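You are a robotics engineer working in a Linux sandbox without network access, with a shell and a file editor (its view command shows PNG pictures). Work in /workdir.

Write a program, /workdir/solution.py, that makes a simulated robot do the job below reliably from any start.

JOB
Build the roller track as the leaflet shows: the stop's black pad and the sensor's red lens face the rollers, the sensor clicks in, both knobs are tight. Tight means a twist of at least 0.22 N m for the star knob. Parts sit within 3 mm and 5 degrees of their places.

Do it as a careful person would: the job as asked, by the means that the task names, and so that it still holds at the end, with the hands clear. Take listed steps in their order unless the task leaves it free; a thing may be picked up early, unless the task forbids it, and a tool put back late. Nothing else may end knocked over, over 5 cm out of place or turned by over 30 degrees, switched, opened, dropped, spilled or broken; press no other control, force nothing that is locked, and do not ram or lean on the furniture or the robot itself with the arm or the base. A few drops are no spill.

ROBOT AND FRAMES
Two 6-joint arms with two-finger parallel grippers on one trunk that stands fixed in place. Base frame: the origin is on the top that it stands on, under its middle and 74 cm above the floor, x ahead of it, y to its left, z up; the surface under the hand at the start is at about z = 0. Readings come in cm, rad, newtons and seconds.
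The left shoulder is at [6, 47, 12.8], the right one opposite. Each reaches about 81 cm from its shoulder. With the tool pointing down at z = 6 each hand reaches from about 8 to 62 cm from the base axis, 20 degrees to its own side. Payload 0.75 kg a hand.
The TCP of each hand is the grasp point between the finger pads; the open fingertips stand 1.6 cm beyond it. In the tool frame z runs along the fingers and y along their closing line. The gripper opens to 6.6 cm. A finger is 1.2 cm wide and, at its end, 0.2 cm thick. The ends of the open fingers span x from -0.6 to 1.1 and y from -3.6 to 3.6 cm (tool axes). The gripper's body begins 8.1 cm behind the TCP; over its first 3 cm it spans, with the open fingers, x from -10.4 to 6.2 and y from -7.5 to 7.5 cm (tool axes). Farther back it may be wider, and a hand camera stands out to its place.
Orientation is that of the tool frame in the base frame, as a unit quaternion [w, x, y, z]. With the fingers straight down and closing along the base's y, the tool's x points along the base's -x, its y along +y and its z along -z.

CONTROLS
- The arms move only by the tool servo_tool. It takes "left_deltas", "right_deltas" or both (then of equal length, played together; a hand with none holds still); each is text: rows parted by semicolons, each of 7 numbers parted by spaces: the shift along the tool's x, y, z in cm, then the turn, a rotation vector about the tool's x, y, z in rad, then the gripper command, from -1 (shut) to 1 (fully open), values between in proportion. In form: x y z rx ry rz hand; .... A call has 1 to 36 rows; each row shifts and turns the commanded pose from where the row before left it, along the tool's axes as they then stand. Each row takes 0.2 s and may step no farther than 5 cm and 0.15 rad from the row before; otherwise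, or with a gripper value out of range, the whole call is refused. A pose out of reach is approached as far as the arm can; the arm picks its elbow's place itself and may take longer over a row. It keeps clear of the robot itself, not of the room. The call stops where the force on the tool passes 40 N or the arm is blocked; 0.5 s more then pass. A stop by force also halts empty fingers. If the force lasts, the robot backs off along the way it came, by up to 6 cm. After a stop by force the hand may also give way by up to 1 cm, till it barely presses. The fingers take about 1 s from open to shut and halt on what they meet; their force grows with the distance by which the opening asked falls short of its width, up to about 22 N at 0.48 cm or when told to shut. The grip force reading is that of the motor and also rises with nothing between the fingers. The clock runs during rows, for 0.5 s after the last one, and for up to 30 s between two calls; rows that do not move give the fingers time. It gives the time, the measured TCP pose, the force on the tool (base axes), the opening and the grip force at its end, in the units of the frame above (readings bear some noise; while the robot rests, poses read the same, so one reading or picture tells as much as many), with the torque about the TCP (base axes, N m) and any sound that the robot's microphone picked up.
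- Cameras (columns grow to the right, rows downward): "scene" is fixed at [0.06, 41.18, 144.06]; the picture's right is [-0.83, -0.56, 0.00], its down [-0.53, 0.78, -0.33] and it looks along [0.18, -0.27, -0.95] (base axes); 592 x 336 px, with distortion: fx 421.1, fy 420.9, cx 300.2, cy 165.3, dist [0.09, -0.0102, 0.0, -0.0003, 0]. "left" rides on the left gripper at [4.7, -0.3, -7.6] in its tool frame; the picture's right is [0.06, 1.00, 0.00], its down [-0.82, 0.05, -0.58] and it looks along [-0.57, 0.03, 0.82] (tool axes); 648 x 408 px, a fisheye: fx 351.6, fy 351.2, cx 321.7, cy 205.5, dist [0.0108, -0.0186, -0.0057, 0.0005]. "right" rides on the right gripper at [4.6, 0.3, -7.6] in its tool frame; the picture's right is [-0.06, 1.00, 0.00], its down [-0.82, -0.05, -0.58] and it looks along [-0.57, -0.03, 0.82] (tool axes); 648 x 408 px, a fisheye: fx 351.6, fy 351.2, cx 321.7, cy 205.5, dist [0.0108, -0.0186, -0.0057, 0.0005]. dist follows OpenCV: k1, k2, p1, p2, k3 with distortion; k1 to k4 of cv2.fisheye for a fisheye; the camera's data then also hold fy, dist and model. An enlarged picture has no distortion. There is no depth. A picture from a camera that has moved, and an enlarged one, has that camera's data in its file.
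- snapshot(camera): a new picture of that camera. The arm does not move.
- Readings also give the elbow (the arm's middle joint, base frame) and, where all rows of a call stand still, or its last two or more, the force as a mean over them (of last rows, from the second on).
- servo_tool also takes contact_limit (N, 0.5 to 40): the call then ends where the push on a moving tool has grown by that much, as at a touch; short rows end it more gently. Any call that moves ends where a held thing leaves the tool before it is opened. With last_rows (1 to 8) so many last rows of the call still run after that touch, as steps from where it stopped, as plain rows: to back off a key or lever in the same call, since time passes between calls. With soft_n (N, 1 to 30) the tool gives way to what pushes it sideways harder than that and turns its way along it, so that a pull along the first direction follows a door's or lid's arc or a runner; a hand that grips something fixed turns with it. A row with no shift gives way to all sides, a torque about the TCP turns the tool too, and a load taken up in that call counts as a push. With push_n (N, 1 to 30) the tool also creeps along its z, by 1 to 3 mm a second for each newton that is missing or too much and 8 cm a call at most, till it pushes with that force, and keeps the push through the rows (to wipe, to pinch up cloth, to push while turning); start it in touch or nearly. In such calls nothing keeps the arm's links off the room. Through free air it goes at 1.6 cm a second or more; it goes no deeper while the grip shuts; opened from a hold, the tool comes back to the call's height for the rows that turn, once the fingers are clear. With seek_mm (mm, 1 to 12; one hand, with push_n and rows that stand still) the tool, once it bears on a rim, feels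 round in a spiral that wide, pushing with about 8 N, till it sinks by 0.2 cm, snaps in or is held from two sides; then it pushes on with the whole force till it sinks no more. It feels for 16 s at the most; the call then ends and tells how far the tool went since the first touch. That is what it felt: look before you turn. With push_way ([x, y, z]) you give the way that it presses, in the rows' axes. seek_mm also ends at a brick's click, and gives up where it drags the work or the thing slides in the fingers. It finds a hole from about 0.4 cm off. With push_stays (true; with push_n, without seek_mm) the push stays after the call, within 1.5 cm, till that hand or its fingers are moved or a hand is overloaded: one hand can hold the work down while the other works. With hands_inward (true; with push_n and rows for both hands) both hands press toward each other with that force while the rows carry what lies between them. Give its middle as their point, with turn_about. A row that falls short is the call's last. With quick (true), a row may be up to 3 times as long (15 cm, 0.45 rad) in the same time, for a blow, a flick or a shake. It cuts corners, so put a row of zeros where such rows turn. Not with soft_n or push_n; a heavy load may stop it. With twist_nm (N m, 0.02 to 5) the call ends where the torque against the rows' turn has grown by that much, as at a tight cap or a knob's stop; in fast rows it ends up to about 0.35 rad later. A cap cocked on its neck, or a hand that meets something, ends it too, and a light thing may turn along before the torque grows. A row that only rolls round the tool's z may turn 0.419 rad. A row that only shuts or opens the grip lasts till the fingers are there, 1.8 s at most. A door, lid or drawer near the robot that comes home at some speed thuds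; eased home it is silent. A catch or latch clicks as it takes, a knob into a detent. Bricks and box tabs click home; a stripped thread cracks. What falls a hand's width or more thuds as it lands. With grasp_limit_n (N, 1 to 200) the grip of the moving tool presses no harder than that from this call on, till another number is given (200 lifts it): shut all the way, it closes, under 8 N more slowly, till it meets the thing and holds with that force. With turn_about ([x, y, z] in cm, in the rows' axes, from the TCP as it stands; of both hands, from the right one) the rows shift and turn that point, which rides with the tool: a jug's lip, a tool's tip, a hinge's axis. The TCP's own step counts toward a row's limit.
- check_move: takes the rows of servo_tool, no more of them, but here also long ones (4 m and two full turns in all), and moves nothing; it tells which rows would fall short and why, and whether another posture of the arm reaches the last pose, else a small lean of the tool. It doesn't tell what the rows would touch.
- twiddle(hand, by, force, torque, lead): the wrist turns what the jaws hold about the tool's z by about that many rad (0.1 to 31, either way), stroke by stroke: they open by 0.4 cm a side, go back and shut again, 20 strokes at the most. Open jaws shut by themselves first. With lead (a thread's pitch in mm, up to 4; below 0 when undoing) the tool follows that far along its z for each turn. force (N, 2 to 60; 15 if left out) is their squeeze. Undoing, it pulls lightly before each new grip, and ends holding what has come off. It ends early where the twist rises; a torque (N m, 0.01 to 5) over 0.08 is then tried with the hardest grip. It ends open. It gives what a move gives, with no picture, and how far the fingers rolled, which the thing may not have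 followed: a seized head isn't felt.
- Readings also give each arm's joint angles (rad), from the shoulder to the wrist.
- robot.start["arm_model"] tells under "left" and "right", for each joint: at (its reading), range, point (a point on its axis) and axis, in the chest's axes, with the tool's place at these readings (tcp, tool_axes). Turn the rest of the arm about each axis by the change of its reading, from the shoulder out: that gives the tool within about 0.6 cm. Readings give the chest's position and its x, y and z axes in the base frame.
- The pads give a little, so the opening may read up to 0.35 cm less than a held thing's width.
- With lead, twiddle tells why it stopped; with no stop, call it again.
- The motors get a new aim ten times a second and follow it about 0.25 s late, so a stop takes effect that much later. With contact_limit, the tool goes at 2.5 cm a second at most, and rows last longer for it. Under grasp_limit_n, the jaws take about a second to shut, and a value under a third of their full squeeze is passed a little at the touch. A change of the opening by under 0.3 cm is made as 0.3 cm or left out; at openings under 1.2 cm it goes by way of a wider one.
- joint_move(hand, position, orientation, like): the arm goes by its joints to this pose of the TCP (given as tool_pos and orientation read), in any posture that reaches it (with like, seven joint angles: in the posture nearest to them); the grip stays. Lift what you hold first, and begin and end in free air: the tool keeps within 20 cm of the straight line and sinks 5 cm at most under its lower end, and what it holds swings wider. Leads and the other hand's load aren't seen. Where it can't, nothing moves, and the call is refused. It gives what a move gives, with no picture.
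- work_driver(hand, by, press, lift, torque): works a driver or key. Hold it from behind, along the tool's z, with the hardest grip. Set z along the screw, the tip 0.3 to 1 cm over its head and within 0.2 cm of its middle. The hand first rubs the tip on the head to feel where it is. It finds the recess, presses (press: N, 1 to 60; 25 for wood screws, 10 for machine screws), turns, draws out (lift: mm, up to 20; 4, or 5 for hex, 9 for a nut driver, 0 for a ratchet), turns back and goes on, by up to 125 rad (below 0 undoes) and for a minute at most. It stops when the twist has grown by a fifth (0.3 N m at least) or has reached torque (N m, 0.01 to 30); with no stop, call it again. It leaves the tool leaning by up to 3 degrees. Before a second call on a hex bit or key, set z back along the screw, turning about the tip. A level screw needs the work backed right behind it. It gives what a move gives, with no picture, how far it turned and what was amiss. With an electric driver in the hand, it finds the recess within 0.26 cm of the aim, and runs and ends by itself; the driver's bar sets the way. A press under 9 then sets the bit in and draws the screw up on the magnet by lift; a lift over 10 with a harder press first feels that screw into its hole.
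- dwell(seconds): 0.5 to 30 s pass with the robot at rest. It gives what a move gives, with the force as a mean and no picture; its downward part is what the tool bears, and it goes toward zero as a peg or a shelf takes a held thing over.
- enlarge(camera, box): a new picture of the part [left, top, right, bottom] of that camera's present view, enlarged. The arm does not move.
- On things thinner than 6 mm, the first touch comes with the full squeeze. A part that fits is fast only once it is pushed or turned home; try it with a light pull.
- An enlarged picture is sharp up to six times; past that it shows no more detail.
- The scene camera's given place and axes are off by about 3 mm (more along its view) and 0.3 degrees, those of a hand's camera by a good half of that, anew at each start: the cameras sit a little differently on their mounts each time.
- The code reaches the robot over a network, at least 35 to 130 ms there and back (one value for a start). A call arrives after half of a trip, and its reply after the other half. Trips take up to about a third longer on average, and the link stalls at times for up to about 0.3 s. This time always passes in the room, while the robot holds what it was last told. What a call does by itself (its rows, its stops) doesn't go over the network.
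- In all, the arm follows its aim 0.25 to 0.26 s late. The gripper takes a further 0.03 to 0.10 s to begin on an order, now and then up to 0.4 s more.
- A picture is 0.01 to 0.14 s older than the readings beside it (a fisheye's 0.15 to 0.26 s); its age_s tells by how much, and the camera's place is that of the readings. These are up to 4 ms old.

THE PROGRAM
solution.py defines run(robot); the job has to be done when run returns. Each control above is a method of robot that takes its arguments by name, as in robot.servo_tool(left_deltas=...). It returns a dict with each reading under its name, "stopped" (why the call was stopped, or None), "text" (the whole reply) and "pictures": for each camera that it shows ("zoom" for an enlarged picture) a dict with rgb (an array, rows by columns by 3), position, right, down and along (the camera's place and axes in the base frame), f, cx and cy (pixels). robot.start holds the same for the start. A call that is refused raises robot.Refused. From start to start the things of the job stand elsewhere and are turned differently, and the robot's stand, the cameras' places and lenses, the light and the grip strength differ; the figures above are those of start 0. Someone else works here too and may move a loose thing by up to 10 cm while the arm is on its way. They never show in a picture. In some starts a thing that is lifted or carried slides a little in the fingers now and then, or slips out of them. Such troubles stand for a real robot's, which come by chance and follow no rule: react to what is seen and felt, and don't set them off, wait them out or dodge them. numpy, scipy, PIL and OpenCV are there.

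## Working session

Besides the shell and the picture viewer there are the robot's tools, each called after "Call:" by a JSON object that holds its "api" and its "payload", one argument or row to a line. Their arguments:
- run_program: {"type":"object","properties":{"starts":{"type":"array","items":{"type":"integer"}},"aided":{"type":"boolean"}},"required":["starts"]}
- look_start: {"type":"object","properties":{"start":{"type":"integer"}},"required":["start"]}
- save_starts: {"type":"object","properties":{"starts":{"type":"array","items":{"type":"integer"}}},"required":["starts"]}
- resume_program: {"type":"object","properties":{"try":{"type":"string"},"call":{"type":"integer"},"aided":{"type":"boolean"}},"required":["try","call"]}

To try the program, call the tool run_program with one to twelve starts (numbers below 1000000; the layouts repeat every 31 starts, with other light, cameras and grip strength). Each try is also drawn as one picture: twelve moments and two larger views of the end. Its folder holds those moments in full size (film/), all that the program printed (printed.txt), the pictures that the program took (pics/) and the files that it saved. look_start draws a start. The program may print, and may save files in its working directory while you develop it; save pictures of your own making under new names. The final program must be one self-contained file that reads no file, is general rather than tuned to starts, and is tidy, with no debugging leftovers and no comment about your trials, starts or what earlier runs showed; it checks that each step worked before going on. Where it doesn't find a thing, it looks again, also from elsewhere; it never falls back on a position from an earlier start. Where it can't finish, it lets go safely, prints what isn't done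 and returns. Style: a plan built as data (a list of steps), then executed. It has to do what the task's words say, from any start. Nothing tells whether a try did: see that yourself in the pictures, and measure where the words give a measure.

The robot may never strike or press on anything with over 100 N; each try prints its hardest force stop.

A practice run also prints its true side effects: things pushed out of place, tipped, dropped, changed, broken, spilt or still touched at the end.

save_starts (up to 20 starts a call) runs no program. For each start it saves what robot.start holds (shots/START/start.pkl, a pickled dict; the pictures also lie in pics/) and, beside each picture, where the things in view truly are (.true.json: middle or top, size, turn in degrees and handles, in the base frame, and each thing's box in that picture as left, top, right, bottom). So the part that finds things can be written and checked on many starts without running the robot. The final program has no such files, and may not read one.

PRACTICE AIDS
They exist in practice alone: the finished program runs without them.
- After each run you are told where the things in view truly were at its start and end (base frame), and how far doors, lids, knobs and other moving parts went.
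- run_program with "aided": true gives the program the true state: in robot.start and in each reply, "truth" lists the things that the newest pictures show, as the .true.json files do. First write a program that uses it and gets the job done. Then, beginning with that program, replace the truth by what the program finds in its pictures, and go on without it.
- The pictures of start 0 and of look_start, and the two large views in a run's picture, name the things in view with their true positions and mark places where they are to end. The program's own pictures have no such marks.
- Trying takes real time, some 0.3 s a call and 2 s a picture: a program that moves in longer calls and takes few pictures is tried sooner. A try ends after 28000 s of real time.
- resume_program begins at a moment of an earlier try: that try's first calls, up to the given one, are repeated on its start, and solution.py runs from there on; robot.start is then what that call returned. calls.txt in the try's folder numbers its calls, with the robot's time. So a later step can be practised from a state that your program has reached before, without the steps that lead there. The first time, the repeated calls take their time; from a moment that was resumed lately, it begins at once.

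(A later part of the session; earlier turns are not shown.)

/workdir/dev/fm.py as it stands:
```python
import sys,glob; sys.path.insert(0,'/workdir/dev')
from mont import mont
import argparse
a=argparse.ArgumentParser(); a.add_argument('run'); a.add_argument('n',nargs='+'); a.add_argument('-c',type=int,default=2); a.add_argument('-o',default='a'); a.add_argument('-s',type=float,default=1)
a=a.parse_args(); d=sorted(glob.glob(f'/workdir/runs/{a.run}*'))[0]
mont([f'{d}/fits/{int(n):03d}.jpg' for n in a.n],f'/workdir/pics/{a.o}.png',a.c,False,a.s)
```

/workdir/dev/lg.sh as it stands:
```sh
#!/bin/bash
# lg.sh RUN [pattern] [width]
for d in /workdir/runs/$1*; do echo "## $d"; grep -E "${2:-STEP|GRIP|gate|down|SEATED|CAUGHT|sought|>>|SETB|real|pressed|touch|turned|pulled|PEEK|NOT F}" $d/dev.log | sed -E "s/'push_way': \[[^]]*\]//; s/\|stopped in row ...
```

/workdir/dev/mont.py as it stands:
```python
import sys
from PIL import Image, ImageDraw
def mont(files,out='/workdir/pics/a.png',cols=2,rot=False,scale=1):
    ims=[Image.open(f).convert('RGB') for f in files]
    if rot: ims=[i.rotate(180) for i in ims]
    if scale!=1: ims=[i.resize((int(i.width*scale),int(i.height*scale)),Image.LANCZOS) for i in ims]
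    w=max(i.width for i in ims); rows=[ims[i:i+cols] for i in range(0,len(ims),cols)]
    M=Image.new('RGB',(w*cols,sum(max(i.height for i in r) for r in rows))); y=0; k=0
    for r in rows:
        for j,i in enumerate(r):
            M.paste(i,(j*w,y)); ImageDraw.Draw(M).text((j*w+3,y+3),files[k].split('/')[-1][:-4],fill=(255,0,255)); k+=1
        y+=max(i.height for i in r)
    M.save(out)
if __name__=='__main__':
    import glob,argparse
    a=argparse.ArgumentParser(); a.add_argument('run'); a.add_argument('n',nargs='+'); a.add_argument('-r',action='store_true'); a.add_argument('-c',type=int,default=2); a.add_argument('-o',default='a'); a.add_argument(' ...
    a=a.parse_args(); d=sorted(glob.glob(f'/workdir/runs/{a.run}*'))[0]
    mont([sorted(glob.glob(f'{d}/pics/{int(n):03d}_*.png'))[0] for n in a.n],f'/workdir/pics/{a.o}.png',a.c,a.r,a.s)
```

```bash
cd /workdir && grep -n "STEP sensor" runs/026_start8/dev.log | head; awk -F'|' '$1>=385' runs/026_start8/dev.log | cut -c1-260 | grep -v "^[0-9|]* sweep" | head -190
```

```text
364:349|556 ==== STEP sensor clicked in 0
377:369|598 ==== STEP sensor clicked in 1
404:398|655 ==== STEP sensor clicked in 2
503:493|828 ==== STEP sensor clicked in 3
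519:512|849 ==== STEP sensor clicked in 4
521:513|850 ==== STEP sensor clicked in 5
523:513|850 ==== STEP sensor clicked in 6
525:513|850 ==== STEP sensor clicked in 7
385|634 fit#119  left  x1.6 frame m0.82 n132 d0.08/0.0 e[-0.96  0.36  0.03] ; sensor m0.92 n103 d0.09/0.1 e[-0.84  0.17 -0.  ]
385|634 settled 0.29
386|636 settled 0.14
388|637 fit#120  left  x1.3 frame m0.87 n54 d0.04/0.0 e[-0.98  0.36  0.02] ; sensor m0.85 n132 d0.04/0.0 e[-0.87  0.15  0.  ]
389|638 GRIP sensor 2.09 [-0.05 -0.01  0.07 -0.22  0.14 -0.07]
391|642 plan sensor [('left', 40, '0', [11.0, 0.0]), ('left', 40, '1', [13.0, 26.0]), ('right', 33, '5', [13.0, 26.0]), ('right', 33, '6', [16.0, -12.0]), ('right', 27, '0', [16.0, -12.0]), ('right', 27, '1', [48.0, -7.0])]
391|642 travel left [11.85 23.59  4.9 ] routes [0.17] 2.17 2.50
396|652 fit#121  left  x1.4 sensor m0.89 n133 d0.17/1.9 e[-1.09  0.14 -0.12] ; frame m0.97 n28 d0.09/0.2 e[-0.98  0.36  0.02] ; end stop m0.00 n0 d0.08/0.2 e[-0.81  0.14  0.09]
396|652 fit#122  scene z x0.3 sensor m0.00 n0 d0.04/0.0 e[-1.13  0.16 -0.04] ; frame m0.98 n95 d0.04/0.0 e[-0.95  0.33  0.02] ; end stop m0.00 n0 d0.04/0.0 e[-0.81  0.12  0.1 ]
396|652 fit#123  right z x2.6 sensor m0.69 n75 d0.22/0.3 e[-1.12  0.16 -0.04] ; frame m0.73 n247 d0.13/0.2 e[-0.94  0.32  0.02] ; end stop m0.00 n0 d0.13/0.2 e[-0.8   0.11  0.1 ]
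396|652 inhand [ 2.54 -0.02  1.03] [-67.94 -68.17  69.93] sd [0.02 0.05 0.03 0.4  0.25 0.62]
398|655   >> servo_tool {} stopped in row 2 (left hand): the held thing left the tool; the commanded pose is now the measured one stopped in row 2 (left hand): the held thing left the tool; the commanded pose is now the measured one
398|655 SETBACK the sensor has slipped out
398|655 ==== STEP sensor clicked in 2
401|659 travel left [12.67 23.34 23.05] routes [0.15] 1.50 2.50
405|663 sort sensor ['61.5/0.63', '134.8/0.97']
405|663 fit#124  left z x0.9 sensor m0.97 n239 d0.38/5.9 e[-1.02  0.33  0.  ]
405|663 travel left [ 5.07 24.71 17.3 ] routes [0.5] 2.50 2.50
408|670 sort sensor ['26.0/0.83', '19.2/0.71']
408|670 fit#125  left  x0.5 sensor m0.83 n61 d0.04/0.2 e[-0.87  0.18 -0.01]
408|670 plan sensor [('left', 12, '4', [11.0, 26.0]), ('left', 12, '9', [16.0, 7.0]), ('right', 26, '0', [16.0, 7.0]), ('right', 26, '1', [48.0, -7.0])]
408|670 travel left [ 8.83 20.26  5.16] routes [0.15] 2.50 0.52
411|680 sort sensor ['44.2/0.88', '33.0/0.77']
411|680 fit#126  left  x0.4 sensor m0.88 n91 d0.16/0.4 e[-0.89  0.08  0.  ]
412|682 travel left [ 8.73 20.6   3.66] routes [0.15] 0.32 0.69
415|684 fit#127  left  x0.6 sensor m0.89 n101 d0.06/0.1 e[-1.05  0.16  0.  ]
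415|684 settled 0.10
417|687 settled 0.05
419|688 fit#128  left  x0.7 sensor m0.83 n126 d0.04/0.0 e[-1.1   0.19  0.  ]
420|689 GRIP sensor 2.09 [-0.03  0.01 -0.06 -0.1   0.27 -0.25]
422|692 plan sensor [('left', 40, '0', [11.0, 26.0]), ('left', 40, '9', [16.0, 7.0]), ('right', 26, '0', [16.0, 7.0]), ('right', 26, '1', [48.0, -7.0])]
422|692 travel left [15.21  7.45  7.18] routes [-0.78 -0.4   0.15] 2.50 2.10
429|704 fit#129  left  x2.9 sensor m0.86 n119 d0.19/3.0 e[-1.15  0.18  0.1 ] ; frame m0.78 n171 d0.17/0.4 e[-0.9   0.32  0.01] ; end stop m0.85 n29 d0.23/0.4 e[-0.72  0.1   0.07]
429|704 fit#130  scene z x0.8 sensor m0.44 n6 d0.08/0.0 e[-1.03  0.18  0.1 ] ; frame m0.94 n319 d0.09/0.1 e[-1.    0.33  0.01] ; end stop m0.00 n0 d0.07/0.1 e[-0.81  0.11  0.09]
429|704 fit#131  right z x2.1 sensor m0.60 n89 d0.07/0.3 e[-1.02  0.19  0.11] ; frame m0.71 n264 d0.08/0.1 e[-0.98  0.33  0.01] ; end stop m0.99 n78 d0.13/0.1 e[-0.8   0.11  0.09]
429|704 fit#132 w left  x2.6 sensor m0.86 n121 d0.19/3.1 e[-1.15  0.18  0.1 ] ; frame m0.78 n171 d0.17/0.4 e[-0.9   0.32  0.01] ; end stop m0.85 n29 d0.23/0.4 e[-0.72  0.1   0.07]
429|704 fit#133 w scene z x0.8 sensor m0.44 n6 d0.08/0.0 e[-1.03  0.18  0.1 ] ; frame m0.94 n319 d0.09/0.1 e[-1.    0.33  0.01] ; end stop m0.00 n0 d0.07/0.1 e[-0.81  0.11  0.09]
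429|704 fit#134 w right z x2.1 sensor m0.59 n89 d0.07/0.3 e[-1.02  0.19  0.11] ; frame m0.71 n264 d0.07/0.1 e[-0.98  0.33  0.01] ; end stop m0.99 n78 d0.13/0.1 e[-0.8   0.11  0.09]
429|704 stray? sensor 0.74 -> 0.74, 446.1 -> 445.8
429|704 fit#135 w right z x2.0 sensor m0.78 n90 d0.19/1.8 e[-1.15  0.18  0.1 ] ; frame m0.70 n269 d0.06/0.1 e[-0.9   0.32  0.01] ; end stop m0.99 n78 d0.08/0.1 e[-0.72  0.1   0.07]
429|704 fit#136 w scene z x0.8 sensor m0.55 n5 d0.09/0.1 e[-0.95  0.08  0.07] ; frame m0.94 n329 d0.02/0.0 e[-0.92  0.34  0.  ] ; end stop m0.00 n0 d0.01/0.1 e[-0.68  0.13  0.06]
429|704 fit#137 w left  x2.7 sensor m0.65 n118 d0.13/0.5 e[-0.97  0.14  0.05] ; frame m0.77 n174 d0.12/0.3 e[-0.93  0.32  0.  ] ; end stop m0.87 n29 d0.20/0.3 e[-0.69  0.12  0.06]
429|704 stray? sensor 0.74 -> 0.70, 446.1 -> 441.2
429|704 inhand [2.34 0.   3.57] [-100.72 -100.55   42.29] sd [0.02 0.04 0.04 0.38 0.28 0.61]
430|709 settled 0.11
435|716 plan sensor [('right', 26, '0', [16.0, 7.0]), ('right', 26, '1', [48.0, -7.0])]
435|716 travel left [33. 45. 22.] routes [-0.84  0.04] 1.26 2.50
437|724 travel right [17.62  6.06 15.19] routes [0.5] 2.50 2.50
440|733 sort sensor ['22.8/0.95', '20.3/0.89']
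440|733 fit#138  right  x1.8 frame m0.92 n362 d0.12/0.1 e[-0.95  0.35  0.  ] ; sensor m0.94 n42 d0.12/0.1 e[-0.98  0.26  0.  ]
441|734 travel right [16.92  6.41  7.07] routes [0.15] 2.50 1.54
444|737 fit#139  right  x1.1 frame m0.88 n236 d0.05/0.1 e[-0.97  0.32  0.01] ; sensor m0.91 n73 d0.03/0.1 e[-0.9   0.16  0.  ]
444|737 settled 0.26
446|740 settled 0.10
448|741 fit#140  right  x0.9 frame m0.85 n174 d0.01/0.0 e[-0.97  0.31  0.01] ; sensor m0.86 n96 d0.02/0.1 e[-0.91  0.16 -0.  ]
449|742 GRIP sensor 2.09 [-0.03  0.05  0.07  0.06  0.07 -0.25]
451|746 plan sensor [('right', 40, '0', [16.0, 7.0]), ('right', 40, '1', [48.0, -7.0])]
451|746 travel right [47.23 -6.93  9.72] routes [-2.7  -2.57 -1.   -0.43 -0.84 -1.93 -1.16 -0.97 -0.81] 2.50 1.46
457|762 fit#141  right  x3.4 sensor m0.95 n97 d0.04/0.5 e[-0.73  0.5  -0.08] ; frame m0.76 n207 d0.10/0.1 e[-0.97  0.31  0.02] ; end stop m0.89 n93 d0.19/0.2 e[-0.74  0.09  0.08]
457|762 fit#142  scene z x0.6 sensor m0.00 n0 d0.07/0.0 e[-0.77  0.45 -0.06] ; frame m0.95 n157 d0.07/0.0 e[-0.98  0.36  0.01] ; end stop m0.50 n6 d0.07/0.0 e[-0.76  0.23  0.06]
457|762 fit#143  left z x2.7 sensor m0.54 n66 d0.18/0.1 e[-0.76  0.44 -0.06] ; frame m0.67 n227 d0.18/0.2 e[-0.97  0.35  0.01] ; end stop m0.57 n121 d0.16/0.1 e[-0.75  0.23  0.06]
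457|762 fit#144 w right  x3.4 sensor m0.95 n97 d0.04/0.5 e[-0.73  0.5  -0.08] ; frame m0.76 n207 d0.10/0.1 e[-0.97  0.31  0.02] ; end stop m0.89 n93 d0.19/0.2 e[-0.74  0.09  0.08]
457|762 fit#145 w scene z x0.6 sensor m0.00 n0 d0.07/0.0 e[-0.77  0.45 -0.06] ; frame m0.95 n157 d0.07/0.0 e[-0.98  0.36  0.01] ; end stop m0.50 n6 d0.07/0.0 e[-0.76  0.23  0.06]
457|762 fit#146 w left z x2.7 sensor m0.54 n66 d0.18/0.1 e[-0.76  0.44 -0.06] ; frame m0.66 n227 d0.18/0.2 e[-0.97  0.35  0.01] ; end stop m0.58 n121 d0.16/0.1 e[-0.75  0.23  0.06]
457|762 stray? sensor 0.78 -> 0.78, 340.8 -> 341.9
457|762 fit#147 w left z x3.1 sensor m0.57 n66 d0.17/0.3 e[-0.73  0.5  -0.08] ; frame m0.64 n228 d0.21/0.3 e[-0.97  0.31  0.02] ; end stop m0.59 n121 d0.19/0.2 e[-0.74  0.09  0.08]
457|762 fit#148 w scene z x0.5 sensor m0.00 n0 d0.03/0.0 e[-0.73  0.5   0.1 ] ; frame m0.96 n154 d0.03/0.1 e[-0.91  0.31  0.02] ; end stop m0.30 n4 d0.03/0.1 e[-0.73  0.13  0.06]
457|762 fit#149 w right  x2.7 sensor m0.94 n97 d0.13/0.6 e[-0.71  0.5   0.09] ; frame m0.76 n203 d0.12/0.1 e[-0.9   0.32  0.02] ; end stop m0.90 n92 d0.17/0.1 e[-0.72  0.14  0.06]
457|762 stray? sensor 0.78 -> 0.79, 340.8 -> 338.6
457|762 fit#150 w right  x3.2 sensor m0.95 n97 d0.04/0.5 e[-0.73  0.5  -0.08] ; frame m0.76 n206 d0.10/0.1 e[-0.97  0.31  0.02] ; end stop m0.89 n93 d0.19/0.2 e[-0.74  0.09  0.08]
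457|762 fit#151 w scene z x0.8 sensor m0.00 n0 d0.10/0.0 e[-0.78  0.48 -0.06] ; frame m0.95 n158 d0.10/0.0 e[-0.98  0.4   0.01] ; end stop m0.50 n6 d0.10/0.0 e[-0.77  0.27  0.06]
457|762 fit#152 w left z x2.7 sensor m0.53 n67 d0.18/0.1 e[-0.76  0.46 -0.06] ; frame m0.67 n228 d0.18/0.2 e[-0.97  0.38  0.01] ; end stop m0.58 n121 d0.15/0.2 e[-0.75  0.25  0.06]
457|762 stray? frame 0.77 -> 0.78, 340.8 -> 344.1
457|762 fit#153 w left z x2.9 sensor m0.56 n69 d0.16/0.4 e[-0.73  0.5  -0.08] ; frame m0.64 n229 d0.22/0.3 e[-0.97  0.31  0.02] ; end stop m0.60 n121 d0.19/0.2 e[-0.74  0.09  0.08]
457|762 fit#154 w scene z x0.8 sensor m0.00 n0 d0.08/0.0 e[-0.65  0.5   0.1 ] ; frame m0.95 n154 d0.10/0.1 e[-0.84  0.29  0.01] ; end stop m0.33 n4 d0.09/0.1 e[-0.66  0.12  0.06]
457|762 fit#155 w right  x2.7 sensor m0.94 n97 d0.14/0.7 e[-0.65  0.5   0.08] ; frame m0.76 n203 d0.15/0.1 e[-0.86  0.32  0.01] ; end stop m0.90 n92 d0.19/0.1 e[-0.67  0.15  0.06]
457|762 stray? frame 0.77 -> 0.76, 340.8 -> 339.5
457|762 inhand [-0.21  0.02  4.3 ] [122.16 122.47  10.47] sd [0.03 0.03 0.05 0.29 0.37 0.39]
461|772 settled 0.05
462|773 gate 0.50 [-0.18  0.13  0.69  0.51  0.54 -0.07] [ 0.9  2.5 11.4]
462|773 CAUGHT
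463|779   >> servo_tool {'push_n': 8, 'push_way': [-0.1752, 0.0063, 0.9845], 'seek_mm': 4} stopped in row 2 (right hand): it sank and bears again, or is held from two sides; the commanded pose is now the measured one the right tool went since the first touch: 
463|779 sought [0.05 0.06 0.17 1.83 1.5  0.13] [1.1 1.9 2.9]
463|779 down [0.05 0.06 0.17 1.83 1.5  0.13] [1.1 1.9 2.9]
468|785 travel right [46.4  -7.07 15.  ] routes [0.15] 1.46 2.50
473|788 fit#156  right  x1.9 sensor m0.80 n43 d0.20/0.1 e[-0.78  0.43 -0.1 ] ; frame m0.85 n462 d0.06/0.1 e[-0.94  0.36  0.01] ; end stop m0.94 n179 d0.05/0.2 e[-0.75  0.24  0.05]
473|788 fit#157  scene z x0.5 sensor m0.00 n0 d0.03/0.0 e[-0.75  0.4   0.09] ; frame m0.95 n168 d0.03/0.0 e[-0.92  0.35  0.01] ; end stop m0.83 n21 d0.02/0.0 e[-0.74  0.25  0.04]
473|788 fit#158  left z x2.3 sensor m0.73 n80 d0.15/0.8 e[-0.75  0.39  0.09] ; frame m0.71 n270 d0.05/0.1 e[-0.92  0.35  0.01] ; end stop m0.63 n123 d0.06/0.2 e[-0.74  0.25  0.04]
473|788 fit#159 w right  x1.8 sensor m0.80 n42 d0.33/1.0 e[-0.78  0.43 -0.1 ] ; frame m0.84 n462 d0.06/0.1 e[-0.94  0.36  0.01] ; end stop m0.94 n179 d0.05/0.2 e[-0.75  0.24  0.05]
473|788 fit#160 w scene z x0.5 sensor m0.00 n0 d0.03/0.0 e[-0.76  0.39  0.23] ; frame m0.95 n168 d0.03/0.0 e[-0.92  0.35  0.01] ; end stop m0.83 n21 d0.02/0.0 e[-0.74  0.25  0.04]
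473|788 fit#161 w left z x2.4 sensor m0.73 n80 d0.30/1.4 e[-0.77  0.39  0.23] ; frame m0.71 n270 d0.05/0.1 e[-0.92  0.35  0.01] ; end stop m0.63 n123 d0.06/0.1 e[-0.74  0.25  0.04]
473|788 stray? sensor 0.76 -> 0.75, 553.6 -> 552.7
473|788 fit#162 w left z x1.7 sensor m0.74 n80 d0.11/1.0 e[-0.78  0.43 -0.1 ] ; frame m0.71 n271 d0.05/0.1 e[-0.94  0.36  0.01] ; end stop m0.61 n123 d0.06/0.1 e[-0.75  0.24  0.05]
473|788 fit#163 w scene z x0.7 sensor m0.00 n0 d0.04/0.0 e[-0.71  0.37 -0.02] ; frame m0.95 n168 d0.04/0.0 e[-0.93  0.36  0.  ] ; end stop m0.78 n21 d0.03/0.0 e[-0.73  0.24  0.04]
473|788 fit#164 w right  x2.0 sensor m0.78 n43 d0.03/0.3 e[-0.72  0.36 -0.02] ; frame m0.85 n462 d0.06/0.2 e[-0.93  0.35  0.  ] ; end stop m0.94 n179 d0.04/0.3 e[-0.74  0.24  0.04]
473|788 stray? sensor 0.76 -> 0.75, 553.6 -> 552.3
473|788 SEATED? sensor [0.06 0.03 0.12] [13.76 14.13  2.3 ]
474|792 travel right [47.84 -7.59  9.48] routes [-0.13 -0.13  0.15] 2.50 1.45
479|810 fit#165  right  x1.1 sensor m0.80 n39 d0.05/0.1 e[-0.75  0.39  0.  ] ; frame m0.85 n161 d0.07/0.1 e[-0.94  0.34  0.  ] ; end stop m0.91 n118 d0.05/0.1 e[-0.76  0.24  0.03]
480|812 settled 0.06
482|814 pressed [ 0.02 -0.04  0.18] [4.1 1.5 8.9]
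483|815 pressed [-0.   -0.22  0.14] [ 3.1  0.8 10.8]
484|816 pressed [-0.09 -0.41  0.06] [-3.8 -4.6 12.3]
485|817 pressed [-0.08 -0.42  0.05] [-2.4 -3.3 14.3]
486|818 pressed [-0.07 -0.41  0.05] [ 2.   0.1 19.5]
487|820 pressed [-0.08 -0.41  0.04] [-2.8 -4.2 18.4]
488|821 pressed [-0.07 -0.4   0.02] [ 1.  -0.4 26. ]
489|822 pressed [-0.09 -0.41  0.02] [-3.7 -3.3 23.2]
490|823 pressed [-0.09 -0.41  0.02] [-5.3 -4.8 25.6]
491|824 pressed [-0.07 -0.4  -0.  ] [ 4.7  2.5 35.1]
493|828 SETBACK the sensor does not click in
493|828 ==== STEP sensor clicked in 3
493|828 SEATED? sensor [0.05 0.03 0.11] [13.75 14.13  2.3 ]
494|829 travel right [47.85 -7.58  9.49] routes [0.15] 1.28 1.45
497|832 fit#166  right  x1.1 sensor m0.69 n40 d0.02/0.1 e[-0.73  0.4   0.  ] ; frame m0.86 n192 d0.03/0.0 e[-0.92  0.35  0.  ] ; end stop m0.92 n119 d0.03/0.1 e[-0.74  0.25  0.04]
501|836 settled 0.11
503|838 pressed [ 0.02 -0.01  0.18] [4.6 2.7 8.6]
504|839 pressed [-0.05 -0.19  0.13] [-4.1 -4.9  8.2]
505|840 pressed [ 0.08 -0.2   0.11] [ 1.7  0.7 13. ]
506|842 pressed [ 0.07 -0.23  0.1 ] [ 2.2  1.5 16. ]
507|843 pressed [ 0.   -0.31  0.06] [ 3.   2.  19.2]
508|844 pressed [-0.01 -0.32  0.05] [ 4.5  3.2 23.1]
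509|845 pressed [-0.01 -0.32  0.04] [ 4.4  3.3 26.1]
510|846 pressed [-0.01 -0.32  0.03] [ 2.6  2.3 28.4]
511|848 pressed [-0.02 -0.32  0.03] [ 3.4  2.7 29.2]
512|849 pressed [-0.01 -0.32  0.02] [ 7.9  6.1 35.9]
512|849 SETBACK servo_tool was refused: row 1 steps farther than a row can; nothing moved
512|849 ==== STEP sensor clicked in 4
513|850 SETBACK servo_tool was refused: row 1 steps farther than a row can; nothing moved
513|850 ==== STEP sensor clicked in 5
513|850 SETBACK servo_tool was refused: row 1 steps farther than a row can; nothing moved
513|850 ==== STEP sensor clicked in 6
513|850 SETBACK servo_tool was refused: row 1 steps farther than a row can; nothing moved
513|850 ==== STEP sensor clicked in 7
513|850 SETBACK servo_tool was refused: row 1 steps farther than a row can; nothing moved
513|850 ==== STEP hands clear 0
513|850 travel right [ 33. -45.  22.] routes [0.15] -0.05 2.50
513|850 SETBACK servo_tool was refused: row 1 steps farther than a row can; nothing moved
513|850 ==== STEP hands clear 1
513|850 SETBACK servo_tool was refused: row 1 steps farther than a row can; nothing moved
513|850 ==== STEP hands clear 2
513|850 SETBACK servo_tool was refused: row 1 steps farther than a row can; nothing moved
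513|850 ==== STEP hands clear 3
513|850 SETBACK servo_tool was refused: row 1 steps farther than a row can; nothing moved
513|850 ==== STEP hands clear 4
513|850 SETBACK servo_tool was refused: row 1 steps farther than a row can; nothing moved
513|850 ==== STEP hands clear 5
513|850 SETBACK servo_tool was refused: row 1 steps farther than a row can; nothing moved
513|850 ==== STEP hands clear 6
513|850 SETBACK servo_tool was refused: row 1 steps farther than a row can; nothing moved
513|850 ==== STEP hands clear 7
513|850 SETBACK servo_tool was refused: row 1 steps farther than a row can; nothing moved
513|850 left off [ 0.94  0.07  0.43 -3.71  2.67  1.09] sd [0.05 0.06 0.09 0.04 0.07 0.14] sag [-0.14 -0.62 -0.44 -0.01  0.01 -0.21] fr [0.39 0.52 0.51 0.15 0.05 0.41]
513|850 right off [ 1.18  0.1  -0.17 -1.44  1.1   1.2 ] sd [0.04 0.07 0.12 0.04 0.08 0.14] sag [-0.06 -1.61  0.03 -0.01 -0.42  0.05] fr [0.34 0.68 0.17 0.02 0.02 0.33]
513|850    frame [34.7   4.06  3.26] -88 e[-0.93  0.35  0.  ]
513|850    cradle [ 23.86 -28.     1.34] 90 e[-0.64  0.2   0.04]
513|850    cradle [30.7  32.    1.29] 93 e[-1.2   0.3  -0.01]
513|850    brake roller [33.35 -0.11  3.41] 92 e[-0.85  0.89  0.01]
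513|850    brake roller [33.61 -5.79  3.41] -88 e[-0.79 -0.29  0.01]
513|850    steel roller [33.33  3.37  3.4 ] -88 e[-0.87 -0.33  0.  ]
513|850    steel roller [32.77 17.74  3.39] 92 e[-1.03  0.34 -0.01]
513|850    steel roller [32.85 13.11  3.39] 92 e[-0.95  0.31 -0.01]
513|850    steel roller [32.99  9.7   3.4 ] -88 e[-0.91  1.5  -0.  ]
513|850    leaflet [67.62  6.82 13.25] -0 e[-0.78  0.72 -0.05]
513|850    bench [16.68  5.32 49.99] 0 
513|850    guide rail [52.29 24.3   0.78] 88 e[-1.11  0.5  -0.02]
513|850    guide rail [53.19 -6.07  0.78] 86 e[-0.81  0.43 -0.02]
513|850    end stop [33.76 -9.95  3.94] -88 e[-0.74  0.25  0.04]
513|850    sensor [48.17 -6.9   4.4 ] -88 e[-0.63  0.6  -0.1 ]
513|850    star knob [20.24 45.75  1.25] 13 e[-1.26  0.25 -0.05]
513|850    star knob [42.31 51.17  1.25] 30 e[20.81  5.67 -0.05]
513|850 real 981s cpu 81s pics 133
```

View /workdir/runs/026_start8/film.png

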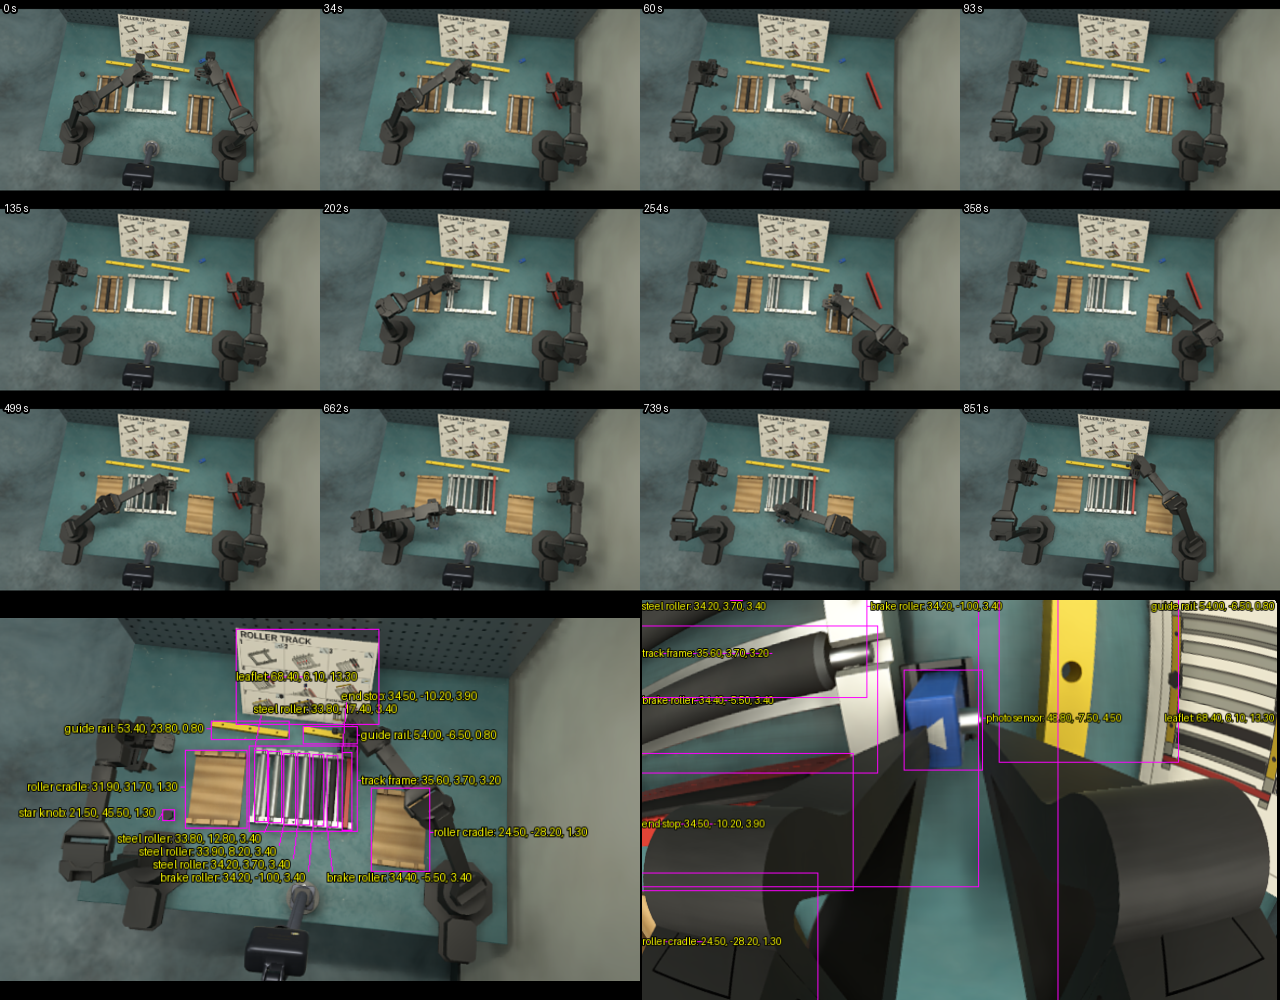

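```bash
cd /workdir && dev/lg.sh 026 'pressed|heard|CAUGHT|sought|SEATED\? sensor|plan sensor' 200; dev/lg.sh 024 'pressed|heard|SEATED\? sensor' 160
```

```text
## /workdir/runs/026_start1
234|378 CAUGHT
235|382 sought [-0.1   0.06 -0.02  1.72  0.    0.06] [-3.   4.5 -0.6]
286|459 plan sensor [('right', 36, '2', [60.0, -34.0]), ('right', 36, '1', [16.0, -27.0]), ('left', 13, '5', [16.0, -27.0]), ('left', 13, '8', [39.0, 16.0])]
301|483 plan sensor [('right', 40, '0', [60.0, -34.0]), ('right', 40, '1', [16.0, -27.0]), ('left', 13, '5', [16.0, -27.0]), ('left', 13, '8', [39.0, 16.0])]
312|502 plan sensor [('left', 13, '5', [16.0, -27.0]), ('left', 13, '8', [39.0, 16.0])]
328|531 plan sensor [('left', 40, '0', [16.0, -27.0]), ('left', 40, '8', [39.0, 16.0])]
347|562 SEATED? sensor [0.04 0.04 0.14] [13.74 14.14  2.32]
354|575 pressed [ 0.01 -0.15 -0.  ] [ 1.8 -2.7 11.7]
355|576 pressed [-0.01 -0.12 -0.01] [ 2.3 -2.3 12.4]
356|577 pressed [-0.04 -0.11 -0.01] [ 2.6 -3.1 14.3]
357|578 pressed [-0.05 -0.1  -0.02] [ 0.3 -1.1 17. ]
358|580   >> servo_tool {} None heard: snap
358|580 pressed [-0.08 -0.09 -0.1 ] [ 1.3 -1.9 17.4]
365|586 SEATED? sensor [0.03 0.03 0.13] [13.73 14.13  2.31]
## /workdir/runs/026_start13
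283|450 plan sensor [('right', 33, '8', [66.0, -30.0]), ('right', 33, '11', [18.0, -17.0])]
296|471 plan sensor [('right', 40, '0', [66.0, -30.0]), ('right', 40, '11', [18.0, -17.0])]
304|490 CAUGHT
305|501 sought [ 0.05 -0.24  0.19 -0.58  1.44 -1.12] [ 0.6  4.4 -3.7]
315|512 SEATED? sensor [0.01 0.09 0.15] [13.7  14.19  2.32]
323|530 pressed [0.03 0.08 0.05] [0.2 1.4 9.7]
324|531 pressed [0.02 0.07 0.04] [-0.1  2.1 13.6]
325|532 pressed [0.02 0.03 0.03] [ 1.2  2.  14.2]
326|534 pressed [0.03 0.01 0.02] [ 0.9  3.3 17.9]
327|535   >> servo_tool {} None heard: snap
327|535 pressed [ 0.03 -0.01 -0.07] [ 1.4  4.5 16.9]
334|541 SEATED? sensor [0.05 0.17 0.08] [13.7  14.25  2.22]
## /workdir/runs/026_start15
357|644 plan sensor [('right', 37, '0', [48.0, -50.0]), ('right', 37, '0', [41.0, -8.0]), ('right', 31, '7', [41.0, -8.0]), ('right', 31, '5', [36.0, -17.0])]
371|670 plan sensor [('right', 40, '0', [48.0, -50.0]), ('right', 40, '0', [42.0, -4.0]), ('right', 31, '7', [42.0, -4.0]), ('right', 31, '5', [36.0, -17.0])]
384|697 plan sensor [('right', 31, '7', [42.0, -4.0]), ('right', 31, '5', [36.0, -17.0])]
397|716 plan sensor [('right', 40, '0', [41.0, -4.0]), ('right', 40, '5', [36.0, -17.0])]
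416|746 SEATED? sensor [0.04 0.04 0.12] [13.74 14.07  2.31]
427|768 pressed [-0.08 -0.01  0.11] [-1.2 -1.6  6.8]
428|769 pressed [-0.03  0.03  0.1 ] [-0.1  0.3 12.1]
429|771 pressed [-0.06 -0.02  0.09] [-1.  -1.6 14.6]
430|772   >> servo_tool {} None heard: snap
430|772 pressed [-0.04  0.04 -0.02] [ 0.   0.4 16.3]
437|778 SEATED? sensor [0.04 0.04 0.12] [13.74 14.07  2.31]
502|890 CAUGHT
503|901 sought [ 0.02 -0.09  0.75  0.43  0.81 -0.65] [ 0.  -1.   1.6]
## /workdir/runs/026_start3
277|433 plan sensor [('right', 37, '2', [55.0, -31.0]), ('right', 37, '0', [10.0, -22.0]), ('right', 33, '6', [10.0, -22.0]), ('right', 33, '6', [12.0, -18.0]), ('right', 25, '0', [12.0, -18.0]), ('ri
291|461 plan sensor [('right', 40, '0', [55.0, -31.0]), ('right', 40, '0', [10.0, -22.0]), ('right', 33, '6', [10.0, -22.0]), ('right', 33, '6', [12.0, -18.0]), ('right', 25, '0', [12.0, -18.0]), ('ri
304|494 plan sensor [('right', 33, '6', [10.0, -22.0]), ('right', 33, '6', [12.0, -18.0]), ('right', 25, '0', [12.0, -18.0]), ('right', 25, '0', [46.0, -10.0])]
317|512 plan sensor [('right', 40, '0', [10.0, -21.0]), ('right', 40, '6', [12.0, -18.0]), ('right', 25, '0', [12.0, -18.0]), ('right', 25, '0', [46.0, -10.0])]
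329|532 plan sensor [('right', 25, '0', [12.0, -18.0]), ('right', 25, '0', [47.0, -10.0])]
342|548 plan sensor [('right', 40, '0', [12.0, -18.0]), ('right', 40, '0', [47.0, -10.0])]
350|564 CAUGHT
351|568 sought [ 0.03  0.03  0.07  1.39 -0.35 -0.16] [-4.  -4.5 -1.1]
361|577 SEATED? sensor [0.03 0.02 0.11] [13.73 14.08  2.3 ]
369|594 pressed [-0.02 -0.04  0.06] [4.5 5.9 8. ]
370|595 pressed [-0.08 -0.17  0.05] [-2.4 -1.2  7.4]
371|597 pressed [-0.05 -0.16  0.05] [-1.5 -1.1 10.8]
372|598 pressed [-0.04 -0.16  0.04] [-1.6 -0.3 13.4]
373|599   >> servo_tool {} None heard: snap
373|599 pressed [-0.04 -0.13 -0.04] [-2.5  0.1 16.2]
380|605 SEATED? sensor [0.03 0.03 0.11] [13.73 14.08  2.3 ]
## /workdir/runs/026_start6
287|452 plan sensor [('right', 33, '5', [51.0, -35.0]), ('right', 33, '7', [12.0, -9.0]), ('left', 4, '1', [12.0, -9.0]), ('left', 4, '0', [43.0, 19.0])]
301|474 plan sensor [('right', 40, '0', [50.0, -35.0]), ('right', 40, '7', [12.0, -9.0]), ('left', 4, '1', [12.0, -9.0]), ('left', 4, '0', [43.0, 19.0])]
313|496 plan sensor [('left', 4, '1', [12.0, -9.0]), ('left', 4, '0', [43.0, 19.0])]
332|530 plan sensor [('left', 40, '0', [12.0, -9.0]), ('left', 40, '0', [43.0, 19.0])]
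351|560 SEATED? sensor [0.05 0.04 0.13] [13.75 14.14  2.31]
358|570 pressed [ 0.08 -0.04  0.04] [ 2.1 -1.4  9.4]
359|571 pressed [ 0.09 -0.02  0.03] [ 2.8 -3.4 12.4]
360|572 pressed [ 0.07 -0.02  0.02] [ 3.1 -2.5 15.1]
361|574   >> servo_tool {} None heard: snap
361|574 pressed [-0.01  0.04 -0.06] [ 0.7 -2.2 14.2]
368|580 SEATED? sensor [0.03 0.03 0.12] [13.73 14.13  2.31]
## /workdir/runs/026_start7
233|421 CAUGHT
234|424 sought [ 0.07  0.03  0.   -0.36 -0.15 -0.06] [-0.4 -0.6  0.2]
337|608 plan sensor [('right', 33, '6', [61.0, -36.0]), ('right', 33, '6', [11.0, -18.0]), ('right', 25, '0', [11.0, -18.0]), ('right', 25, '0', [44.0, -19.0])]
353|634 plan sensor [('right', 40, '0', [61.0, -36.0]), ('right', 40, '6', [11.0, -18.0]), ('right', 25, '0', [11.0, -18.0]), ('right', 25, '0', [44.0, -19.0])]
366|656 plan sensor [('right', 25, '0', [11.0, -18.0]), ('right', 25, '0', [44.0, -19.0])]
379|673 plan sensor [('right', 40, '0', [11.0, -18.0]), ('right', 40, '0', [44.0, -19.0])]
397|698 SEATED? sensor [0.04 0.03 0.13] [13.74 14.11  2.31]
404|708 pressed [-0.01  0.03  0.03] [ 0.1 -1.2  8. ]
405|710 pressed [-0.01  0.04  0.02] [ 0.9  0.5 11.7]
406|711 pressed [-0.03  0.03  0.01] [-0.4  0.1 13.5]
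407|712 pressed [-0.05  0.03 -0.  ] [ 1.2  0.5 16. ]
408|713   >> servo_tool {} None heard: snap
408|713 pressed [-0.04  0.03 -0.12] [ 3.8  1.9 17.7]
415|720 SEATED? sensor [0.04 0.02 0.12] [13.74 14.1   2.3 ]
## /workdir/runs/026_start8
349|556 plan sensor [('right', 36, '2', [62.0, -29.0]), ('right', 36, '0', [16.0, -14.0]), ('right', 32, '4', [16.0, -14.0]), ('right', 32, '8', [16.0, -12.0]), ('right', 26, '0', [16.0, -12.0]), ('ri
378|620 plan sensor [('left', 16, '0', [11.0, 0.0]), ('left', 16, '1', [13.0, 26.0]), ('right', 33, '5', [13.0, 26.0]), ('right', 33, '6', [16.0, -12.0]), ('right', 27, '0', [16.0, -12.0]), ('right', 
391|642 plan sensor [('left', 40, '0', [11.0, 0.0]), ('left', 40, '1', [13.0, 26.0]), ('right', 33, '5', [13.0, 26.0]), ('right', 33, '6', [16.0, -12.0]), ('right', 27, '0', [16.0, -12.0]), ('right', 
408|670 plan sensor [('left', 12, '4', [11.0, 26.0]), ('left', 12, '9', [16.0, 7.0]), ('right', 26, '0', [16.0, 7.0]), ('right', 26, '1', [48.0, -7.0])]
422|692 plan sensor [('left', 40, '0', [11.0, 26.0]), ('left', 40, '9', [16.0, 7.0]), ('right', 26, '0', [16.0, 7.0]), ('right', 26, '1', [48.0, -7.0])]
435|716 plan sensor [('right', 26, '0', [16.0, 7.0]), ('right', 26, '1', [48.0, -7.0])]
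451|746 plan sensor [('right', 40, '0', [16.0, 7.0]), ('right', 40, '1', [48.0, -7.0])]
462|773 CAUGHT
463|779 sought [0.05 0.06 0.17 1.83 1.5  0.13] [1.1 1.9 2.9]
473|788 SEATED? sensor [0.06 0.03 0.12] [13.76 14.13  2.3 ]
482|814 pressed [ 0.02 -0.04  0.18] [4.1 1.5 8.9]
483|815 pressed [-0.   -0.22  0.14] [ 3.1  0.8 10.8]
484|816 pressed [-0.09 -0.41  0.06] [-3.8 -4.6 12.3]
485|817 pressed [-0.08 -0.42  0.05] [-2.4 -3.3 14.3]
486|818 pressed [-0.07 -0.41  0.05] [ 2.   0.1 19.5]
487|820 pressed [-0.08 -0.41  0.04] [-2.8 -4.2 18.4]
488|821 pressed [-0.07 -0.4   0.02] [ 1.  -0.4 26. ]
489|822 pressed [-0.09 -0.41  0.02] [-3.7 -3.3 23.2]
490|823 pressed [-0.09 -0.41  0.02] [-5.3 -4.8 25.6]
491|824 pressed [-0.07 -0.4  -0.  ] [ 4.7  2.5 35.1]
493|828 SEATED? sensor [0.05 0.03 0.11] [13.75 14.13  2.3 ]
503|838 pressed [ 0.02 -0.01  0.18] [4.6 2.7 8.6]
504|839 pressed [-0.05 -0.19  0.13] [-4.1 -4.9  8.2]
505|840 pressed [ 0.08 -0.2   0.11] [ 1.7  0.7 13. ]
506|842 pressed [ 0.07 -0.23  0.1 ] [ 2.2  1.5 16. ]
507|843 pressed [ 0.   -0.31  0.06] [ 3.   2.  19.2]
508|844 pressed [-0.01 -0.32  0.05] [ 4.5  3.2 23.1]
509|845 pressed [-0.01 -0.32  0.04] [ 4.4  3.3 26.1]
510|846 pressed [-0.01 -0.32  0.03] [ 2.6  2.3 28.4]
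511|848 pressed [-0.02 -0.32  0.03] [ 3.4  2.7 29.2]
512|849 pressed [-0.01 -0.32  0.02] [ 7.9  6.1 35.9]
## /workdir/runs/026_start9
284|451 plan sensor [('right', 33, '5', [52.0, -26.0]), ('right', 33, '6', [11.0, -16.0]), ('right', 27, '0', [11.0, -16.0]), ('right', 27, '0', [45.0, -6.0])]
306|495 plan sensor [('right', 37, '0', [50.0, -21.0]), ('right', 37, '0', [9.0, -16.0]), ('right', 33, '6', [9.0, -16.0]), ('right', 33, '6', [11.0, -16.0]), ('right', 27, '0', [11.0, -16.0]), ('righ
319|516 plan sensor [('right', 40, '0', [50.0, -21.0]), ('right', 40, '0', [9.0, -16.0]), ('right', 33, '6', [9.0, -16.0]), ('right', 33, '6', [11.0, -16.0]), ('right', 27, '0', [11.0, -16.0]), ('righ
331|544 plan sensor [('right', 33, '6', [9.0, -16.0]), ('right', 33, '6', [11.0, -16.0]), ('right', 27, '0', [11.0, -16.0]), ('right', 27, '0', [45.0, -6.0])]
344|562 plan sensor [('right', 40, '0', [9.0, -16.0]), ('right', 40, '6', [11.0, -16.0]), ('right', 27, '0', [11.0, -16.0]), ('right', 27, '0', [45.0, -6.0])]
356|581 plan sensor [('right', 27, '0', [11.0, -16.0]), ('right', 27, '0', [45.0, -6.0])]
369|598 plan sensor [('right', 40, '0', [11.0, -16.0]), ('right', 40, '0', [45.0, -6.0])]
392|628 SEATED? sensor [0.05 0.01 0.12] [13.7  14.1   2.31]
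400|645 pressed [-0.   -0.05  0.03] [-2.9 -2.9  4.7]
401|647 pressed [ 0.03 -0.06  0.01] [-1.7 -0.7  7.8]
402|648 pressed [ 0.07 -0.08 -0.03] [ 3.   2.8 12.3]
403|649 pressed [ 0.15 -0.16 -0.07] [ 2.1  1.3 14.3]
404|650   >> servo_tool {} None heard: snap
404|650 pressed [ 0.07 -0.08 -0.12] [ 4.6  4.2 17.8]
411|657 SEATED? sensor [0.05 0.   0.12] [13.69 14.1   2.31]
443|711 CAUGHT
444|721 sought [-0.02  0.05  0.71 -0.95  0.88  0.86] [-0.7  0.2 -0.7]
## /workdir/runs/024_start0
330|560 SEATED? sensor [0.04 0.02 0.09] [13.67 14.1   2.28]
338|578 pressed [ 0.15  0.05 -0.01] [3.4 4.4 9.9]
339|580 pressed [ 0.11  0.02 -0.01] [-2.1 -2.4  8.1]
340|581 pressed [ 0.11  0.02 -0.02] [ 3.5  4.2 13.7]
341|582 pressed [ 0.08 -0.02 -0.02] [ 3.9  3.7 17.5]
342|583   >> servo_tool {} None heard: snap
342|583 pressed [ 0.11 -0.05 -0.14] [-0.8 -1.9 15.5]
347|589 SEATED? sensor [0.03 0.03 0.11] [13.7  14.07  2.29]
## /workdir/runs/024_start1
333|601 SEATED? sensor [0.46 0.24 2.96] [13.28 13.92 -0.61]
333|601 SEATED? sensor [0.46 0.24 2.96] [13.28 13.92 -0.61]
333|601 SEATED? sensor [0.46 0.24 2.96] [13.28 13.92 -0.61]
333|601 SEATED? sensor [0.46 0.24 2.96] [13.28 13.92 -0.61]
333|601 SEATED? sensor [0.46 0.24 2.96] [13.28 13.92 -0.61]
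333|601 SEATED? sensor [0.46 0.24 2.96] [13.28 13.92 -0.61]
333|601 SEATED? sensor [0.46 0.24 2.96] [13.28 13.92 -0.61]
333|601 SEATED? sensor [0.46 0.24 2.96] [13.28 13.92 -0.61]
## /workdir/runs/024_start13
## /workdir/runs/024_start15
363|663 SEATED? sensor [0.03 0.03 0.15] [13.67 14.13  2.35]
371|682 pressed [-0.01  0.07  0.05] [ 0.4  1.2 10.3]
372|684 pressed [0.   0.07 0.04] [ 1.7  2.4 12.4]
373|685 pressed [-0.02  0.04  0.03] [ 1.3  3.4 15.4]
374|686 pressed [-0.09 -0.07 -0.01] [-0.1  0.4 16.1]
375|688   >> servo_tool {} None heard: snap
375|688 pressed [-0.09 -0.03 -0.04] [ 1.2  2.5 17.7]
380|694 SEATED? sensor [0.04 0.01 0.1 ] [13.67 14.09  2.3 ]
## /workdir/runs/024_start2
357|633 SEATED? sensor [0.04 0.03 0.12] [13.68 14.07  2.32]
365|645 pressed [ 0.01 -0.01  0.1 ] [-0.6  0.   6.3]
366|646 pressed [ 0.01 -0.02  0.09] [-2.3 -0.9  9.5]
367|647 pressed [ 0.02 -0.04  0.08] [-0.3  0.4 13.4]
368|648 pressed [ 0.16 -0.17  0.02] [ 3.6  3.4 15.1]
369|650   >> servo_tool {} None heard: snap
369|650 pressed [ 0.02 -0.03 -0.04] [-0.8  0.5 17. ]
374|656 SEATED? sensor [0.04 0.03 0.05] [13.71 14.07  2.23]
## /workdir/runs/024_start3
## /workdir/runs/024_start4
430|717 SEATED? sensor [0.04 0.03 0.14] [13.67 14.13  2.34]
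438|734 pressed [-0.01 -0.07  0.05] [-0.1  0.6  7.8]
439|736 pressed [-0.01 -0.07  0.04] [ 0.2  0.4 13. ]
440|737 pressed [ 0.01 -0.12  0.05] [-0.1  0.2 11.9]
441|738 pressed [-0.05 -0.22  0.  ] [ 1.6  1.9 14.2]
442|739   >> servo_tool {} None heard: snap
442|739 pressed [-0.06 -0.19 -0.03] [ 2.2  3.2 15.7]
447|745 SEATED? sensor [0.05 0.03 0.07] [13.68 14.1   2.26]
## /workdir/runs/024_start5
430|806 SEATED? sensor [0.01 0.04 0.1 ] [13.69 14.06  2.3 ]
438|820 pressed [ 0.12  0.08 -0.  ] [4.3 1.8 9.6]
439|821 pressed [ 0.08  0.06 -0.01] [ 2.8  1.  11.7]
440|822 pressed [ 0.07  0.05 -0.02] [ 4.   2.1 15. ]
441|824 pressed [ 0.03  0.06 -0.03] [ 4.   2.2 15.7]
442|825   >> servo_tool {} None heard: snap
442|825 pressed [ 0.04  0.03 -0.12] [ 3.9  1.7 19.4]
447|831 SEATED? sensor [0.18 0.03 0.22] [13.88 14.08  2.38]
```

```bash
cd /workdir && python3 dev/fm.py 026_start8 141 143 156 158 165 166 -c 2 -o a; awk -F'|' '$1>=349 && $1<385' runs/026_start8/dev.log | cut -c1-260
```

```text
349|556 fit#110  right  x1.3 end stop m0.94 n152 d0.17/0.5 e[-0.65  0.32  0.08] ; frame m0.90 n174 d0.06/0.1 e[-0.9   0.36  0.02]
349|556 fit#111  scene z x0.8 end stop m0.96 n78 d0.03/0.1 e[-0.78  0.28  0.11] ; frame m0.96 n413 d0.03/0.1 e[-0.92  0.36  0.02]
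349|556 fit#112  left z x2.8 end stop m0.82 n332 d0.16/1.5 e[-0.77  0.28  0.1 ] ; frame m0.74 n400 d0.04/0.1 e[-0.93  0.34  0.02]
349|556 SEATED? end stop [0.14 0.09 0.14] [16.44 -0.09  1.34]
349|556 ==== STEP sensor clicked in 0
349|556 plan sensor [('right', 36, '2', [62.0, -29.0]), ('right', 36, '0', [16.0, -14.0]), ('right', 32, '4', [16.0, -14.0]), ('right', 32, '8', [16.0, -12.0]), ('right', 26, '0', [16.0, -12.0]), ('right', 26, '1', [48.0, -7.0])]
349|556 travel right [ 59.   -27.18  12.91] routes [0.5] 2.50 2.50
352|568 sort sensor ['38.4/0.86', '31.7/0.78']
352|568 fit#113  right  x0.8 sensor m0.86 n84 d0.22/0.0 e[-0.68  0.55 -0.  ]
353|569 travel right [ 60.65 -26.46   4.71] routes [0.15] 2.50 1.89
356|572 fit#114  right  x0.8 sensor m0.89 n112 d0.08/0.2 e[-0.53  0.7  -0.  ]
356|572 settled 0.22
357|574 settled 0.11
359|575 fit#115  right  x0.7 sensor m0.86 n143 d0.03/0.3 e[-0.6   0.66 -0.  ]
360|576 GRIP sensor 2.09 [-0.06  0.03  0.27  0.03 -0.16  0.26]
362|579 travel right [13.45  0.03  3.02] routes [-3.11 -1.79  0.15] 2.50 1.05
369|598 SETBACK the sensor does not come into a fit grasp
369|598 ==== STEP sensor clicked in 1
369|598 travel right [ 33. -45.  22.] routes [-0.49  0.15] 1.86 2.50
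371|607 travel left [12.87  3.48 22.82] routes [0.5] 2.50 2.50
374|614 sweep left sensor 0.59 [10.82  0.38  0.68]
375|614 sort sensor ['133.3/0.89', '102.7/0.82']
375|614 fit#116  left z x1.1 sensor m0.89 n275 d0.42/6.7 e[-0.88  0.28  0.  ]
375|614 travel left [ 8.52  2.49 17.27] routes [0.5] 2.50 2.50
378|620 sort sensor ['26.6/0.85', '19.9/0.73']
378|620 fit#117  left  x0.8 sensor m0.85 n60 d0.08/0.1 e[-0.75  0.14 -0.05]
378|620 plan sensor [('left', 16, '0', [11.0, 0.0]), ('left', 16, '1', [13.0, 26.0]), ('right', 33, '5', [13.0, 26.0]), ('right', 33, '6', [16.0, -12.0]), ('right', 27, '0', [16.0, -12.0]), ('right', 27, '1', [48.0, -7.0])]
378|620 travel left [13.52  0.23 12.91] routes [0.5] 2.50 2.50
381|630 sort sensor ['28.9/0.86', '22.6/0.76']
381|630 fit#118  left  x1.9 frame m0.85 n298 d0.14/0.1 e[-0.92  0.36  0.03] ; sensor m0.86 n63 d0.28/1.2 e[-0.68  0.1   0.  ]
382|631 travel left [13.36  0.29  4.71] routes [0.15] 2.50 1.53
```

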